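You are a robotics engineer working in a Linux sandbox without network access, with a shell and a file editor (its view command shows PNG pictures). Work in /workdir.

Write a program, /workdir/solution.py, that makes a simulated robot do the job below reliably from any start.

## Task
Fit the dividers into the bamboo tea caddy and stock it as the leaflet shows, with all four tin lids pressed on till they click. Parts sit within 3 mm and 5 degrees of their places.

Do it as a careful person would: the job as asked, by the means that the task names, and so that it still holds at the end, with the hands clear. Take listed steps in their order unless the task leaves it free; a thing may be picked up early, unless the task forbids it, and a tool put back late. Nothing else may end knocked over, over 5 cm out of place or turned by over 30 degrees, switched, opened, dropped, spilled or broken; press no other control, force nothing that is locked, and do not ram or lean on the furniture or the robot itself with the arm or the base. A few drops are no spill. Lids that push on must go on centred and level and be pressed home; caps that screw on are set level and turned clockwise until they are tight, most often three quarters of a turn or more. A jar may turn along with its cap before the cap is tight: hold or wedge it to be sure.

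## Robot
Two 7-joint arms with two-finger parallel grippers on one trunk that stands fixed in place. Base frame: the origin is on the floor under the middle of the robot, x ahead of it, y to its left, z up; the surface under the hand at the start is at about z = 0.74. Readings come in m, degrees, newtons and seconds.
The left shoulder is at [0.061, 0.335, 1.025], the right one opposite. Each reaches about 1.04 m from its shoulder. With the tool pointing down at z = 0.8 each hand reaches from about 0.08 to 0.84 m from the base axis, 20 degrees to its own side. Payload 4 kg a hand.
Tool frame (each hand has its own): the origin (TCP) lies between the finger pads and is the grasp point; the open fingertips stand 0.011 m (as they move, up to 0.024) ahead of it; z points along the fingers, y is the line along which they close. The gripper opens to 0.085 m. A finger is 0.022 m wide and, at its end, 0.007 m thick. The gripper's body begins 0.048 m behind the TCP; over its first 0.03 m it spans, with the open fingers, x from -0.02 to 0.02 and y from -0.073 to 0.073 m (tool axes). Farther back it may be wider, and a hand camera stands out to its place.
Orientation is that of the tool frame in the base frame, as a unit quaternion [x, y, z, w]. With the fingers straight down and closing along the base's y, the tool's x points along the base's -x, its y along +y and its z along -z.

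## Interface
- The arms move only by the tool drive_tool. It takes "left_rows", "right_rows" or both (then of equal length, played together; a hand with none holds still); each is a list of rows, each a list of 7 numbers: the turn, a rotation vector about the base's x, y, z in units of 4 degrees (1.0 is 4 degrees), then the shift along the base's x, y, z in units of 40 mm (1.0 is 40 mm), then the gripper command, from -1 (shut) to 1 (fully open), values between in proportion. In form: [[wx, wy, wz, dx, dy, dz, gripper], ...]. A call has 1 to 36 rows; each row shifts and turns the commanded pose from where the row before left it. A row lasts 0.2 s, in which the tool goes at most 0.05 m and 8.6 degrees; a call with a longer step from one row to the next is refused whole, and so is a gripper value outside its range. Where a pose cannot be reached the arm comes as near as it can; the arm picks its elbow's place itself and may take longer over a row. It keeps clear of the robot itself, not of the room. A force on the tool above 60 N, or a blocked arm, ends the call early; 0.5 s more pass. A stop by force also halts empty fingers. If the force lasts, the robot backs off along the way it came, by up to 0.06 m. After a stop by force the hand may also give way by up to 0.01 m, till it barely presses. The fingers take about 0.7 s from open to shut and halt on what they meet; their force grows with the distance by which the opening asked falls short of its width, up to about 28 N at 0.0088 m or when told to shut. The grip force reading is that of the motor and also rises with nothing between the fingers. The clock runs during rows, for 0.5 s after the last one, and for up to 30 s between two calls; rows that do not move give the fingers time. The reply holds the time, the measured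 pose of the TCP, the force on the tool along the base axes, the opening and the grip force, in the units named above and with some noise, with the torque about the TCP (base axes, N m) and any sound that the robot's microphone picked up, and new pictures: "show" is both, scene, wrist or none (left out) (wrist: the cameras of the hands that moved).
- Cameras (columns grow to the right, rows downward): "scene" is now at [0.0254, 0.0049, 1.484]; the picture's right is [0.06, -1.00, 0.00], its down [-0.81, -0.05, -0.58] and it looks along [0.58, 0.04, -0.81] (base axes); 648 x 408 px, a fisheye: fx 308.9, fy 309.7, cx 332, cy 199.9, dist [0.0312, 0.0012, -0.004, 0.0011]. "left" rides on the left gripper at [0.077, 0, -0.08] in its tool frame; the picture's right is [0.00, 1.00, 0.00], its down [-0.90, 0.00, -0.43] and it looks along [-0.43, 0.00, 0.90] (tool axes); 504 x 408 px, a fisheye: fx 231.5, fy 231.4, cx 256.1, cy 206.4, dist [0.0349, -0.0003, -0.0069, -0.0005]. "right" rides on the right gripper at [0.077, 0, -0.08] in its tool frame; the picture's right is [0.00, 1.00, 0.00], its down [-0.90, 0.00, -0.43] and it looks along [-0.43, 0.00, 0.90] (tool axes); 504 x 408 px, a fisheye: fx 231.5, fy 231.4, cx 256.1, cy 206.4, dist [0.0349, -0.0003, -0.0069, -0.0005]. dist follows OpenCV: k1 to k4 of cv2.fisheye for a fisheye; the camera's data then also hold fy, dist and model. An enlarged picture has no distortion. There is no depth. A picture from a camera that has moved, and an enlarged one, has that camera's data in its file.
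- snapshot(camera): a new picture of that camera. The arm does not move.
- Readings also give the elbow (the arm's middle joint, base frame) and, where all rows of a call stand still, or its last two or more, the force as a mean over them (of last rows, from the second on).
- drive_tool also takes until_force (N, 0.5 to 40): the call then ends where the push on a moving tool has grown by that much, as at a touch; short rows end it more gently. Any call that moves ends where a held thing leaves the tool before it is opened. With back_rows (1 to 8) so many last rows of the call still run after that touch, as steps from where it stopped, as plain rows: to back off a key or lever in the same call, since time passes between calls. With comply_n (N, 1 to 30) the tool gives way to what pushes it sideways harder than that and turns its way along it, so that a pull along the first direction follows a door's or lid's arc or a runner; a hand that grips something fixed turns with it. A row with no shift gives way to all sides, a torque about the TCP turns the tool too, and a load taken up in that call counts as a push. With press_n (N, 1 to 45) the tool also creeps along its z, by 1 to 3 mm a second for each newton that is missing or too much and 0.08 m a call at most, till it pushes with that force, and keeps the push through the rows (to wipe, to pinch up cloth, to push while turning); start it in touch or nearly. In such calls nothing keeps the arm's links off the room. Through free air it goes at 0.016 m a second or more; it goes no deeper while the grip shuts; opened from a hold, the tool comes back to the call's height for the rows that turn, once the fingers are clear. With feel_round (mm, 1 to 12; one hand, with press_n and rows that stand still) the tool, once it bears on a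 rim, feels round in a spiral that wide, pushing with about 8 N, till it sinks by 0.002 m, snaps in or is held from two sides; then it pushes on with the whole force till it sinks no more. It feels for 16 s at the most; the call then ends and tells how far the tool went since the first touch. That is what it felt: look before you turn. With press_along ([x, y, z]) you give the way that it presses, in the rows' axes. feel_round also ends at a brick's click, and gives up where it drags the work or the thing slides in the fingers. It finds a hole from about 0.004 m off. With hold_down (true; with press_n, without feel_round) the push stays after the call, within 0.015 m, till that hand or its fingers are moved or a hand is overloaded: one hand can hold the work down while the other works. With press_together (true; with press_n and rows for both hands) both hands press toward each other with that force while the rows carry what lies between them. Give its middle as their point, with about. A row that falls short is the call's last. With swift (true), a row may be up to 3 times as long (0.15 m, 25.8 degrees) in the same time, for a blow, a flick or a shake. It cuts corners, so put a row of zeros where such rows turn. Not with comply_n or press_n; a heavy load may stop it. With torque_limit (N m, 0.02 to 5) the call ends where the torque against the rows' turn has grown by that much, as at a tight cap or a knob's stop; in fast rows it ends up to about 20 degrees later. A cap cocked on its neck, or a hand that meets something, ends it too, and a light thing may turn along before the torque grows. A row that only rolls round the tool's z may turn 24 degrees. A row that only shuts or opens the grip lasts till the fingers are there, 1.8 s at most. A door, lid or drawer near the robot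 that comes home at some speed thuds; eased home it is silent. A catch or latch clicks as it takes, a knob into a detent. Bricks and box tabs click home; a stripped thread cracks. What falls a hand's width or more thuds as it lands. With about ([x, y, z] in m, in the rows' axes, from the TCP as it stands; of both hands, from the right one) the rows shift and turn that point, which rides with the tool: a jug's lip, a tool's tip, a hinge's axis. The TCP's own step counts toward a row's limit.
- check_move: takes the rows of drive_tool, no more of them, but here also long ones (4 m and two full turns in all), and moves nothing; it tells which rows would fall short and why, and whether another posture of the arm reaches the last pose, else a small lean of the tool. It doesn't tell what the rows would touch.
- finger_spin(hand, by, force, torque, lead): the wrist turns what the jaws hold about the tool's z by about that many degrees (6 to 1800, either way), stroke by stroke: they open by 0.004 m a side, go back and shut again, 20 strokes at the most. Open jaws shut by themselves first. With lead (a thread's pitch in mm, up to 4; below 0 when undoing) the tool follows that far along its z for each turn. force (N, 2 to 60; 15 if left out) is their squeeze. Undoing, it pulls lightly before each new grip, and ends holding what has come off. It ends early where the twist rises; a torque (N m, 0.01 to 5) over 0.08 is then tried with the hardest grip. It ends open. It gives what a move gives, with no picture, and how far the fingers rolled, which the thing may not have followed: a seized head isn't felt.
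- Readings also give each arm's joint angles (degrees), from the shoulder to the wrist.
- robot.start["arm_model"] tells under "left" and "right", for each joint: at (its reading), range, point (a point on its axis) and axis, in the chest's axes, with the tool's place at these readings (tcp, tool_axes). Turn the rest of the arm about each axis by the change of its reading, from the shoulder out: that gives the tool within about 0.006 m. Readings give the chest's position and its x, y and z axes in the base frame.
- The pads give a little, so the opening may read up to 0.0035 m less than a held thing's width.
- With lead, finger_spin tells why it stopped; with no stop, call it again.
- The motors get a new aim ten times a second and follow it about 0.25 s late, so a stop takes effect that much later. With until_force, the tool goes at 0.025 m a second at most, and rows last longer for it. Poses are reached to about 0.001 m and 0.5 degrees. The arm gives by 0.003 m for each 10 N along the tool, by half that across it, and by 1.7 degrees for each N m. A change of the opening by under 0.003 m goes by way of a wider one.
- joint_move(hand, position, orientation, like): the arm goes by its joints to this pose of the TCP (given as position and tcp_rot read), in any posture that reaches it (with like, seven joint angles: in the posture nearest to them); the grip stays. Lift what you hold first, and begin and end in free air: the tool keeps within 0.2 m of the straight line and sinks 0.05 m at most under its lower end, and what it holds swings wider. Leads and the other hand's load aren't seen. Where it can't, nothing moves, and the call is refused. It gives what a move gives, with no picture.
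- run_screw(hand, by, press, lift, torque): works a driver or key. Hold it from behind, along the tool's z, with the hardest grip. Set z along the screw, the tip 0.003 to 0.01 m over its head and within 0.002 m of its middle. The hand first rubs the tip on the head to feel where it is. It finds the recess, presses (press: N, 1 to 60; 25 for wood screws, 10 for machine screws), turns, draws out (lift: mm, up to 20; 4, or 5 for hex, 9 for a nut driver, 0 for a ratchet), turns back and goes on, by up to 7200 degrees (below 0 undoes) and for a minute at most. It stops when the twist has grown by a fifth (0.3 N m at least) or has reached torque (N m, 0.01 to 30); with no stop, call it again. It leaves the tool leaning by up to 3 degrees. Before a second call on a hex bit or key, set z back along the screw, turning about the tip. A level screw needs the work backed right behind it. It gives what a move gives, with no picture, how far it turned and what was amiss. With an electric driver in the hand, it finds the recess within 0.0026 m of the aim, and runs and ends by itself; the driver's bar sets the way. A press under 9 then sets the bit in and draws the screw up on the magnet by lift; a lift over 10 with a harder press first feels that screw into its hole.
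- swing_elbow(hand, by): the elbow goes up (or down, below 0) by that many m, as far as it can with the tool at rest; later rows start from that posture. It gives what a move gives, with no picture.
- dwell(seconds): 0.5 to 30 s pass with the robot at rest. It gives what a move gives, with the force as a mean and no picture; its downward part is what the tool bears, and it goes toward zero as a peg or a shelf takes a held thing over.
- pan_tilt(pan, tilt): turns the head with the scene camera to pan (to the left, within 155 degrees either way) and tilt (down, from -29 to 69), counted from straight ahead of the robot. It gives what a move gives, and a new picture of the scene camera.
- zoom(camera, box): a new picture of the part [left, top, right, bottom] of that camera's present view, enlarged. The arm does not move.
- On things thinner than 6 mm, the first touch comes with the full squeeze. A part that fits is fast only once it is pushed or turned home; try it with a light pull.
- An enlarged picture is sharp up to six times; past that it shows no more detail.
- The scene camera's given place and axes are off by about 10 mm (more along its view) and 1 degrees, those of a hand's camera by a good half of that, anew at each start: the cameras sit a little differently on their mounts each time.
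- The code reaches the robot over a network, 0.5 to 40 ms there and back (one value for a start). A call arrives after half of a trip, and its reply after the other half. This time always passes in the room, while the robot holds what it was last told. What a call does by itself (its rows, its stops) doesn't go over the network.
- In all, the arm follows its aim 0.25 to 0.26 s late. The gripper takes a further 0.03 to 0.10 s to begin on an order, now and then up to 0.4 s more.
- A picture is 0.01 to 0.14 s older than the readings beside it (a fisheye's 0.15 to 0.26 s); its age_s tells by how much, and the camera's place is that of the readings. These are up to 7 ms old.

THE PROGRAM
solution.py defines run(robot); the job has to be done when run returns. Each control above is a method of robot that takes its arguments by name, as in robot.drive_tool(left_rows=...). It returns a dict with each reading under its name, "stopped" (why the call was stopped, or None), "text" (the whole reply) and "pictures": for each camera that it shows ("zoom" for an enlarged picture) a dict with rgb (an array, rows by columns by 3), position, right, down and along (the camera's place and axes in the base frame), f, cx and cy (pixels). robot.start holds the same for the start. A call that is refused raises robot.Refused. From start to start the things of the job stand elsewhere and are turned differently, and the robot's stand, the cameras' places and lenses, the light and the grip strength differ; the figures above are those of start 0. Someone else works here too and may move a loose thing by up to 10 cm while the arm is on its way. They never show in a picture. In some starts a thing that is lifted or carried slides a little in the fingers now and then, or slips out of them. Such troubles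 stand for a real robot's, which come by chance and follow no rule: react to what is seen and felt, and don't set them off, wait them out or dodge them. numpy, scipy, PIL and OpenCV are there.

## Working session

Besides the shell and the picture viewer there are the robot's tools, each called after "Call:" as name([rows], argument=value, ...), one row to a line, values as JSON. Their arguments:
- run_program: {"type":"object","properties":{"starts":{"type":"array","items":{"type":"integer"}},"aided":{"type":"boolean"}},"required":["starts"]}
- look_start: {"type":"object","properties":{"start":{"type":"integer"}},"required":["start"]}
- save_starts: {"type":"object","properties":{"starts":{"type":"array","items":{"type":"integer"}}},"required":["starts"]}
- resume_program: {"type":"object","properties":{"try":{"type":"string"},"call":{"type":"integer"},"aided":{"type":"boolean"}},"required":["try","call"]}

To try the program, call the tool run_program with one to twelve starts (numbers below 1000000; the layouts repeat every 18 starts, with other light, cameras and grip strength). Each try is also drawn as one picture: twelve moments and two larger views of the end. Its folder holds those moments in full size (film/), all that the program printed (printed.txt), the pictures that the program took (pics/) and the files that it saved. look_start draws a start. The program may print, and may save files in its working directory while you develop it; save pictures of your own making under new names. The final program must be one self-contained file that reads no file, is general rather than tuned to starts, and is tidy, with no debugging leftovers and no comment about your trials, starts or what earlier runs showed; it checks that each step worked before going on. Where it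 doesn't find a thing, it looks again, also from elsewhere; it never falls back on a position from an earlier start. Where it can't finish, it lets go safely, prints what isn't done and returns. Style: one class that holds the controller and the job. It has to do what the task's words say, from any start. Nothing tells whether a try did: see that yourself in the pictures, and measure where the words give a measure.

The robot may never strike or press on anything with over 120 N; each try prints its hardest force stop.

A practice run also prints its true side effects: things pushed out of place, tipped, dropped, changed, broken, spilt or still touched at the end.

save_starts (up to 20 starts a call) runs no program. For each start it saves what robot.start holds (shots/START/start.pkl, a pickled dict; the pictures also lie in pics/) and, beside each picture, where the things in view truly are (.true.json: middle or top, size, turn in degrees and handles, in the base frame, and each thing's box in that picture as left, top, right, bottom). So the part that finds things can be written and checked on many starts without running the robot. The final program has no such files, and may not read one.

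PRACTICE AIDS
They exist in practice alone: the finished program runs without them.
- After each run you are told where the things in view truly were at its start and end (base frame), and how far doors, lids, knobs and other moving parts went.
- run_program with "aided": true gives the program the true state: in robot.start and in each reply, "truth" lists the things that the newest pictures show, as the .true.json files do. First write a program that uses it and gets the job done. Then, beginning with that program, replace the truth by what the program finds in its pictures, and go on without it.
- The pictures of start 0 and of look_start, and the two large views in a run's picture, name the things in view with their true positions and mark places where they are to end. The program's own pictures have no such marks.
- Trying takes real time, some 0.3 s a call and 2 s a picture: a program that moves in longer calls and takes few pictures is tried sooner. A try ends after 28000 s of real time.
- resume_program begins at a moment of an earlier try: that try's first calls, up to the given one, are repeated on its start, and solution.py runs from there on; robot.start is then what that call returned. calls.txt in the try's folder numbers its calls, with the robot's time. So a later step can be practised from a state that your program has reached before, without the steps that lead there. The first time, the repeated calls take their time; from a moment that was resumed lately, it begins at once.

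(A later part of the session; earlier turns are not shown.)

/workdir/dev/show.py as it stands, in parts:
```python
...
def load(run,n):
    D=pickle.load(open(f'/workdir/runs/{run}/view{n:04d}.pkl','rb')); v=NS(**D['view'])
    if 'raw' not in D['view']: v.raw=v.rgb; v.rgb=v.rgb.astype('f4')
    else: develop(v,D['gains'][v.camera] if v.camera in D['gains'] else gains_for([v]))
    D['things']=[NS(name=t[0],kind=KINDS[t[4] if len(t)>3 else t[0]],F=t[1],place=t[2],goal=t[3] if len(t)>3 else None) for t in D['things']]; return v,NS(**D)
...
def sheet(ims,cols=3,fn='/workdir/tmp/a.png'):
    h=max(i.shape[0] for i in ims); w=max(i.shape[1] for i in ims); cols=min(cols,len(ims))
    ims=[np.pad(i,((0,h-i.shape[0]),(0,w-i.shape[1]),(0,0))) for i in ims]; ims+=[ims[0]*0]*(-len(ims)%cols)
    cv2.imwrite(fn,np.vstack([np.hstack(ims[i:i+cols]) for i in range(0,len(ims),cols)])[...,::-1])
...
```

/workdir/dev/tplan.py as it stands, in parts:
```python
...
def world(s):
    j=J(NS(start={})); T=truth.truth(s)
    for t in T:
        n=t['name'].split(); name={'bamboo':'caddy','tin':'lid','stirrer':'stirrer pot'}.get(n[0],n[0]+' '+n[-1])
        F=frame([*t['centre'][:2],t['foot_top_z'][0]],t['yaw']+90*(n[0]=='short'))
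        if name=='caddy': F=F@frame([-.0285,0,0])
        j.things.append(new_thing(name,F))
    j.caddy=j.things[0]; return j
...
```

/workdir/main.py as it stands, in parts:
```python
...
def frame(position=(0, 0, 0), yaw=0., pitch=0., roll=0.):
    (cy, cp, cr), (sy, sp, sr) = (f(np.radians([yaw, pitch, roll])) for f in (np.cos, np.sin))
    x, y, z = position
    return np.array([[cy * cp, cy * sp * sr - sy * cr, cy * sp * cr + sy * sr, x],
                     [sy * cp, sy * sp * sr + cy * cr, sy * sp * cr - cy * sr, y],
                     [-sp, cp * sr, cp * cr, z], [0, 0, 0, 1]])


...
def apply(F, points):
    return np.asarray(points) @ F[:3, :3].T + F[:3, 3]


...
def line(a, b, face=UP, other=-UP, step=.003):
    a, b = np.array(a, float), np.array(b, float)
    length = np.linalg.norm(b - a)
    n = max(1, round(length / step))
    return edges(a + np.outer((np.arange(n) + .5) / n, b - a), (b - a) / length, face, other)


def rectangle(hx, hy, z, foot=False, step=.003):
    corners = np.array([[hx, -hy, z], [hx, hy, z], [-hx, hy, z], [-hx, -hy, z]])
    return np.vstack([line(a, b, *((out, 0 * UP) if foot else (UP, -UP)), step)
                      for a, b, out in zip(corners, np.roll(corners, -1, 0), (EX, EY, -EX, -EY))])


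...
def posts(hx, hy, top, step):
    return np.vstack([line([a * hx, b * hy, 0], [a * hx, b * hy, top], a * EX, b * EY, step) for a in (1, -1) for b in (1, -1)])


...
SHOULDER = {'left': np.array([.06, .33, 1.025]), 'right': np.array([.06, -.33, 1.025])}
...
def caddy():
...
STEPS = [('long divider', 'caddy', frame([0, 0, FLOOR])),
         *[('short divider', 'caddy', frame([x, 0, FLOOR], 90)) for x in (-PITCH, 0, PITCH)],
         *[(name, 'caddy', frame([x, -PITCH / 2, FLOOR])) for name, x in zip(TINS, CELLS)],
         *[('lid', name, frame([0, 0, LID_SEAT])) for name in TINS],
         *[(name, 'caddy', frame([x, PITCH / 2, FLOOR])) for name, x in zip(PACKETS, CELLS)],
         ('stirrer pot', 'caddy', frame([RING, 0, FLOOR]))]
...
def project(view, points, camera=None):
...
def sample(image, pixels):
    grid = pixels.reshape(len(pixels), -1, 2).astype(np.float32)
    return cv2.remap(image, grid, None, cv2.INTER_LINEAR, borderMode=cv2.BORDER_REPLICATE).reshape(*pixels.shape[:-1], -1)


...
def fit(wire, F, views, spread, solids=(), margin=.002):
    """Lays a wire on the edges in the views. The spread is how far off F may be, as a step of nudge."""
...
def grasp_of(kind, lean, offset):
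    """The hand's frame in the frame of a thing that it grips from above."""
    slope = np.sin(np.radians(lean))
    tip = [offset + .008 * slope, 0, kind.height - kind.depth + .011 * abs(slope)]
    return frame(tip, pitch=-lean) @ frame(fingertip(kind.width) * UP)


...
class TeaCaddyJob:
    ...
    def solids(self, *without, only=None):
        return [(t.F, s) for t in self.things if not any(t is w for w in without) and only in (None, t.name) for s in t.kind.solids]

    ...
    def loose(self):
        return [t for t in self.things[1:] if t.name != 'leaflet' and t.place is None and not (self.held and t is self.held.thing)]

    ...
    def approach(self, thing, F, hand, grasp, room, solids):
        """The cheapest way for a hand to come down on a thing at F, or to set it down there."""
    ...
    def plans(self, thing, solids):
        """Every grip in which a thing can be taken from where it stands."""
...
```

View /workdir/tmp/a.png

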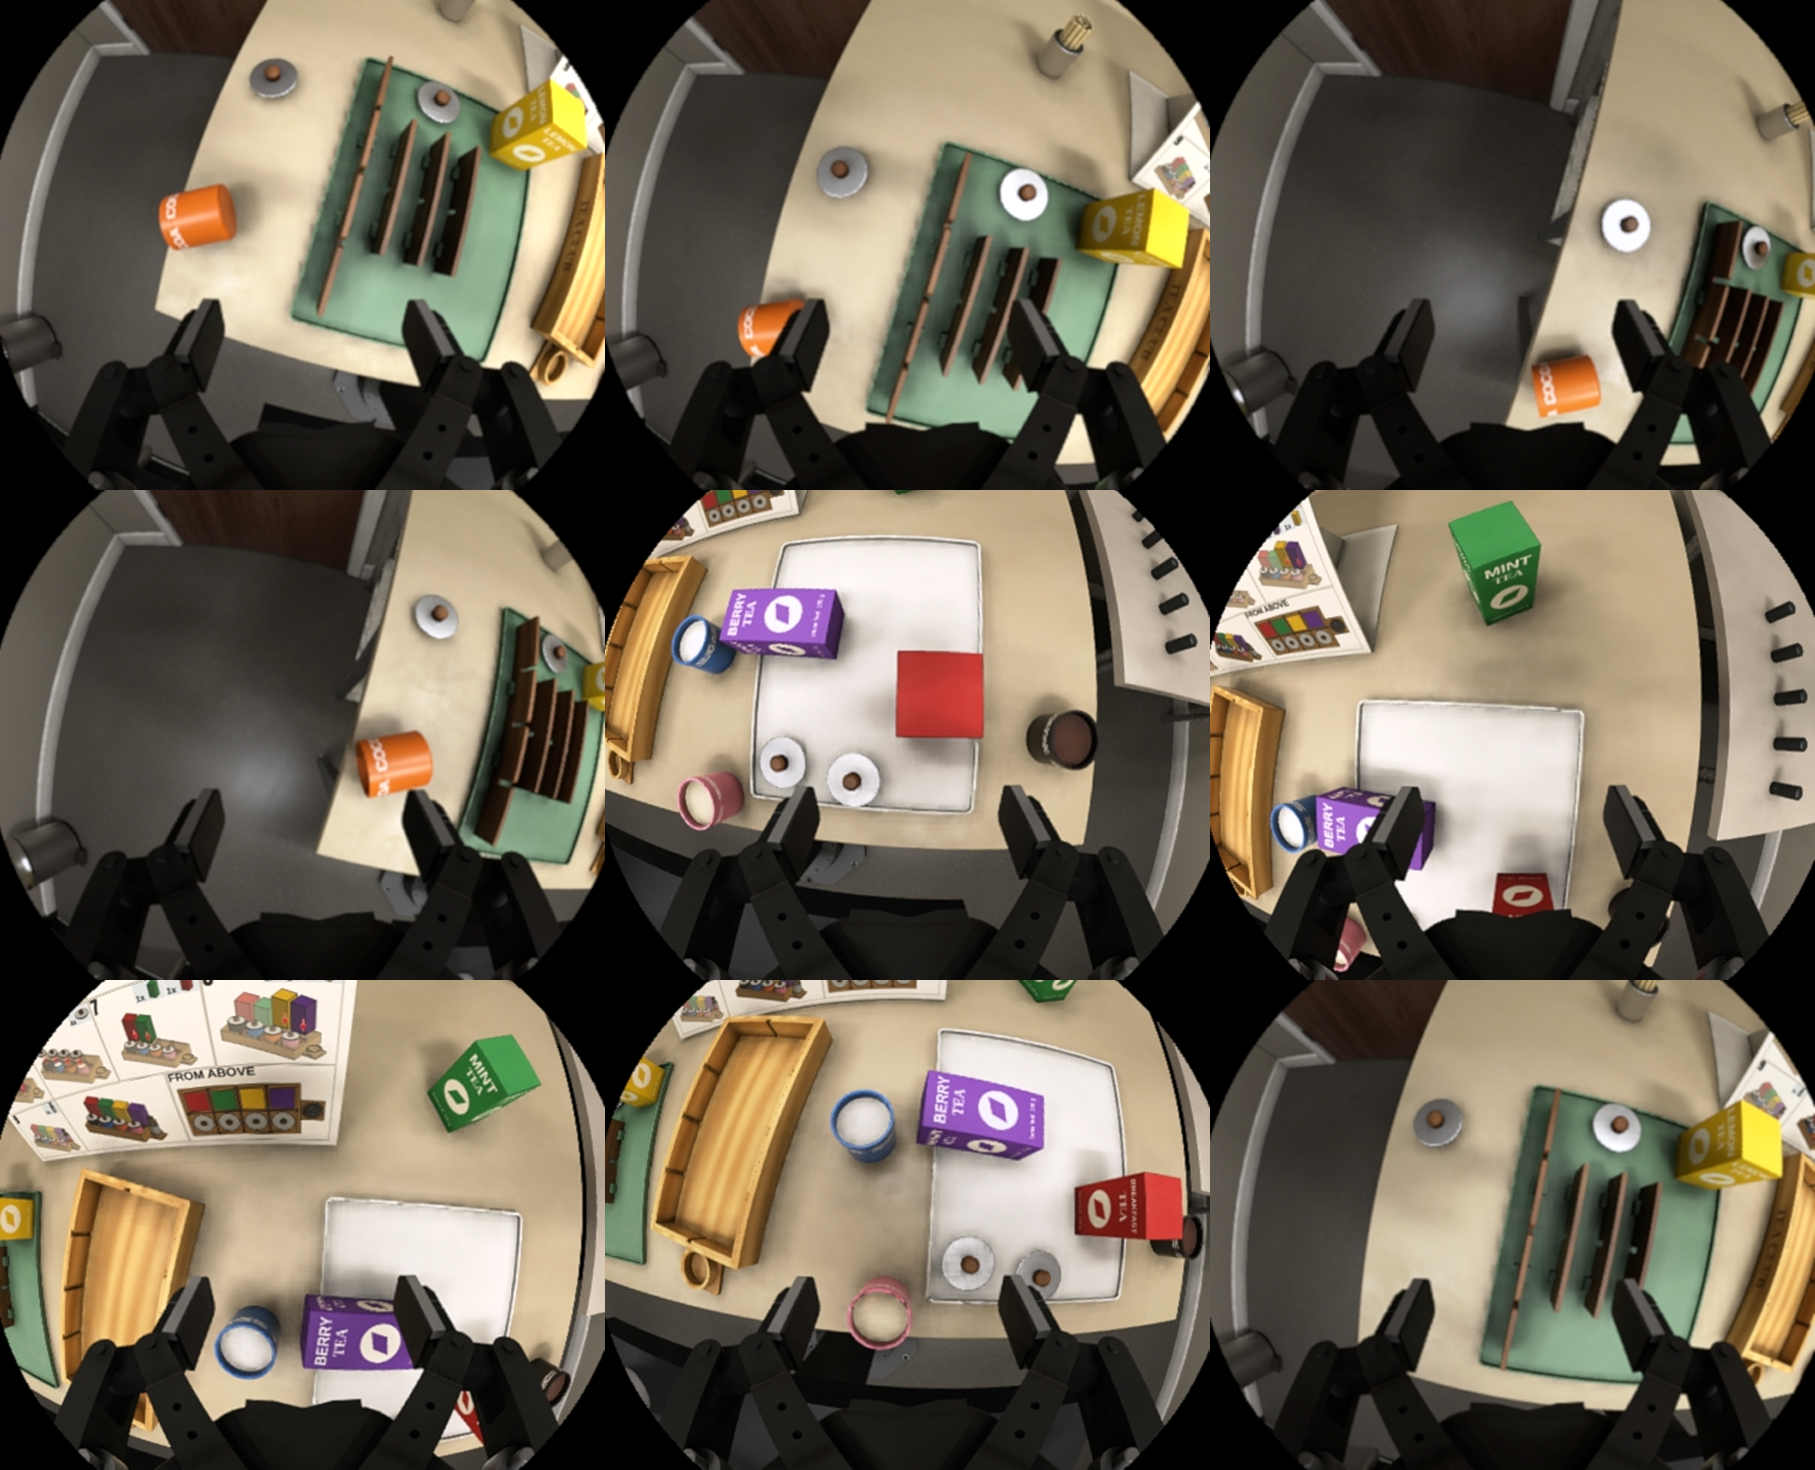

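```bash
cd /workdir && cp main.py tmp/main_020.py && cat > dev/tboth.py <<'E'
from tplan import *
for s in range(18):
    j=world(s); out=[]
    for name,base,place in STEPS:
        parts=[t for t in j.loose() if t.name==name]; goal=next(t for t in j.things if t.name==base).F@place
        if not parts: continue
        t=parts[0]; S=j.solids(t)
        ok=''.join(h[0] for h in SHOULDER if any(j.approach(t,goal,h,grasp_of(t.kind,l,o),.012,S).cost<np.inf for l in j.LEANS for o in t.kind.offsets))
        pk=''.join(sorted({p.hand[0] for p in j.plans(t,S)}))
        out.append(f'{name[:2]}:{pk}>{ok}'); t.F=goal; t.place=place
    print(s,j.caddy.F[:2,3].round(2),' '.join(out))
E
cd dev && python3 tboth.py
```

```text
0 [0.62 0.18] lo:>lr sh:l>lr sh:l>lr sh:l>lr bl:lr>lr bl:r>lr or:lr>lr pi:lr>lr li:r>lr li:lr>lr re:lr>l gr:r>lr ye:l>lr pu:lr>lr st:l>lr
1 [0.68 0.05] lo:l>lr sh:l>lr sh:l>lr sh:l>lr bl:lr>lr bl:r>lr or:lr>lr pi:r>lr li:r>lr li:lr>lr re:lr>lr gr:r>lr ye:lr>lr pu:r>lr st:l>lr
2 [0.7  0.06] lo:l>lr sh:l>lr sh:>lr sh:>lr bl:r>lr bl:r>lr or:r>lr pi:lr>lr li:lr>lr li:lr>lr re:lr>lr gr:r>l ye:lr>lr pu:r>lr st:lr>lr
3 [0.63 0.18] lo:l>lr sh:l>lr sh:l>lr sh:l>lr bl:lr>lr bl:lr>lr or:lr>lr pi:lr>lr li:r>lr li:lr>lr re:lr>l gr:lr>lr ye:l>lr pu:r>lr st:lr>lr
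4 [0.65 0.1 ] lo:l>lr sh:l>lr sh:l>lr sh:l>lr bl:lr>lr bl:lr>lr or:lr>lr pi:lr>lr li:lr>lr li:lr>lr re:r>lr gr:r>lr ye:l>lr pu:r>lr st:l>lr
5 [ 0.5 -0. ] lo:l>lr sh:l>lr sh:l>lr sh:lr>lr bl:lr>lr bl:lr>lr or:lr>lr pi:lr>lr li:r>lr li:lr>lr re:lr>lr gr:r>lr ye:lr>lr pu:lr>lr st:l>lr
6 [0.52 0.08] lo:l>lr sh:l>lr sh:l>lr sh:l>lr bl:lr>lr bl:lr>lr or:lr>lr pi:lr>lr li:lr>lr li:lr>lr re:lr>lr gr:r>lr ye:l>lr pu:r>lr st:lr>lr
7 [0.59 0.08] lo:l>lr sh:l>lr sh:l>lr sh:l>lr bl:lr>lr bl:lr>lr or:lr>lr pi:r>lr li:lr>lr li:lr>lr re:r>lr gr:r>lr ye:l>lr pu:r>lr st:lr>lr
8 [0.62 0.14] lo:l>lr sh:l>lr sh:l>lr sh:l>lr bl:lr>lr bl:lr>lr or:lr>lr pi:lr>lr li:lr>lr li:lr>lr re:lr>lr gr:lr>lr ye:l>lr pu:lr>lr st:lr>lr
9 [0.5  0.04] lo:l>lr sh:l>lr sh:lr>lr sh:lr>lr bl:lr>lr bl:lr>lr or:lr>lr pi:lr>lr li:lr>lr li:lr>lr re:lr>lr gr:r>lr ye:lr>lr pu:r>lr st:l>lr
10 [0.64 0.18] lo:l>lr sh:l>lr sh:l>lr sh:l>lr bl:lr>lr bl:lr>lr or:r>lr pi:lr>lr li:lr>lr li:r>lr re:r>lr gr:lr>l ye:l>lr pu:lr>lr st:l>lr
11 [0.5  0.03] lo:l>lr sh:l>lr sh:l>lr sh:lr>lr bl:r>lr bl:lr>lr or:lr>lr pi:r>lr li:lr>lr li:lr>lr re:lr>lr gr:lr>lr ye:lr>lr pu:lr>lr st:lr>lr
12 [0.64 0.04] lo:l>lr sh:l>lr sh:l>lr sh:lr>lr bl:lr>lr bl:r>lr or:lr>lr pi:lr>lr li:r>lr li:lr>lr re:lr>lr gr:r>lr ye:lr>lr pu:r>lr st:lr>lr
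13 [0.57 0.03] lo:l>lr sh:l>lr sh:l>lr sh:l>lr bl:r>lr bl:lr>lr or:lr>lr pi:r>lr li:r>lr li:lr>lr re:r>lr gr:r>lr ye:l>lr pu:lr>lr st:lr>lr
14 [0.55 0.12] lo:l>lr sh:l>lr sh:l>lr sh:>lr bl:lr>lr bl:r>lr or:lr>lr pi:lr>lr li:lr>lr li:lr>lr re:lr>lr gr:lr>lr ye:lr>lr pu:lr>lr st:lr>lr
15 [0.66 0.09] lo:l>lr sh:l>lr sh:l>lr sh:>lr bl:r>lr bl:r>lr or:r>lr pi:r>lr li:lr>lr li:lr>lr re:r>lr gr:lr>lr ye:l>lr pu:lr>lr st:lr>lr
16 [ 0.59 -0.01] lo:l>lr sh:l>lr sh:lr>lr sh:lr>lr bl:r>lr bl:r>lr or:lr>lr pi:r>lr li:lr>lr li:lr>lr re:r>lr gr:r>lr ye:lr>lr pu:r>lr st:l>lr
17 [0.7  0.09] lo:l>lr sh:l>lr sh:l>lr sh:l>lr bl:r>lr bl:r>lr or:lr>lr pi:lr>lr li:lr>lr li:r>lr re:r>lr gr:lr>l ye:l>lr pu:r>lr st:>lr
```

```bash
cd /workdir
cat > dev/tlabel.py <<'E'
from show import *
ims=[]
def rect(v,F,face):
    z,u=np.mgrid[.125:-.01:-.0004,-.035:.035:.0004]
    P=apply(F@frame(yaw=90*face),np.dstack([0*z+.0274,u,z]))
    n=(F@frame(yaw=90*face))[:3,0]; e=v.F[:3,3]-P.mean((0,1))
    if n@e/np.linalg.norm(e)<.4: return
    im=sample(v.rgb,project(v,P)).astype('u1').copy()
    for k in range(0,120,10): cv2.line(im,(0,int((125-k)/.4)),(10,int((125-k)/.4)),(0,255,255),1)
    ims.append(im)
for n in (111,115,66,91,89):
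    v,D=load('020_start117',n)
    for t in D.things:
        if 'packet' in t.name and 'purple' not in t.name and np.linalg.norm(t.F[:2,3]-v.F[:2,3])<.4:
            for f in range(4): rect(v,t.F,f)
V=[load('020_start117',n)[0] for n in (111,113,115,117)]
h=.0274
W=np.vstack([rectangle(h,h,0,True),rectangle(h,h,.115,True),posts(h,h,.115,.005)])
F=frame([.504,-.237,.776],90,86)@frame([0,0,-.0575])
r=fit(W,F,V,[4,4,4,4,4,4]); print(r.quality)
for v in V:
    for f in range(4): rect(v,r.F,f)
sheet(ims,8)
E
cd dev && python3 tlabel.py
```

```text
0.6219556415939215
```

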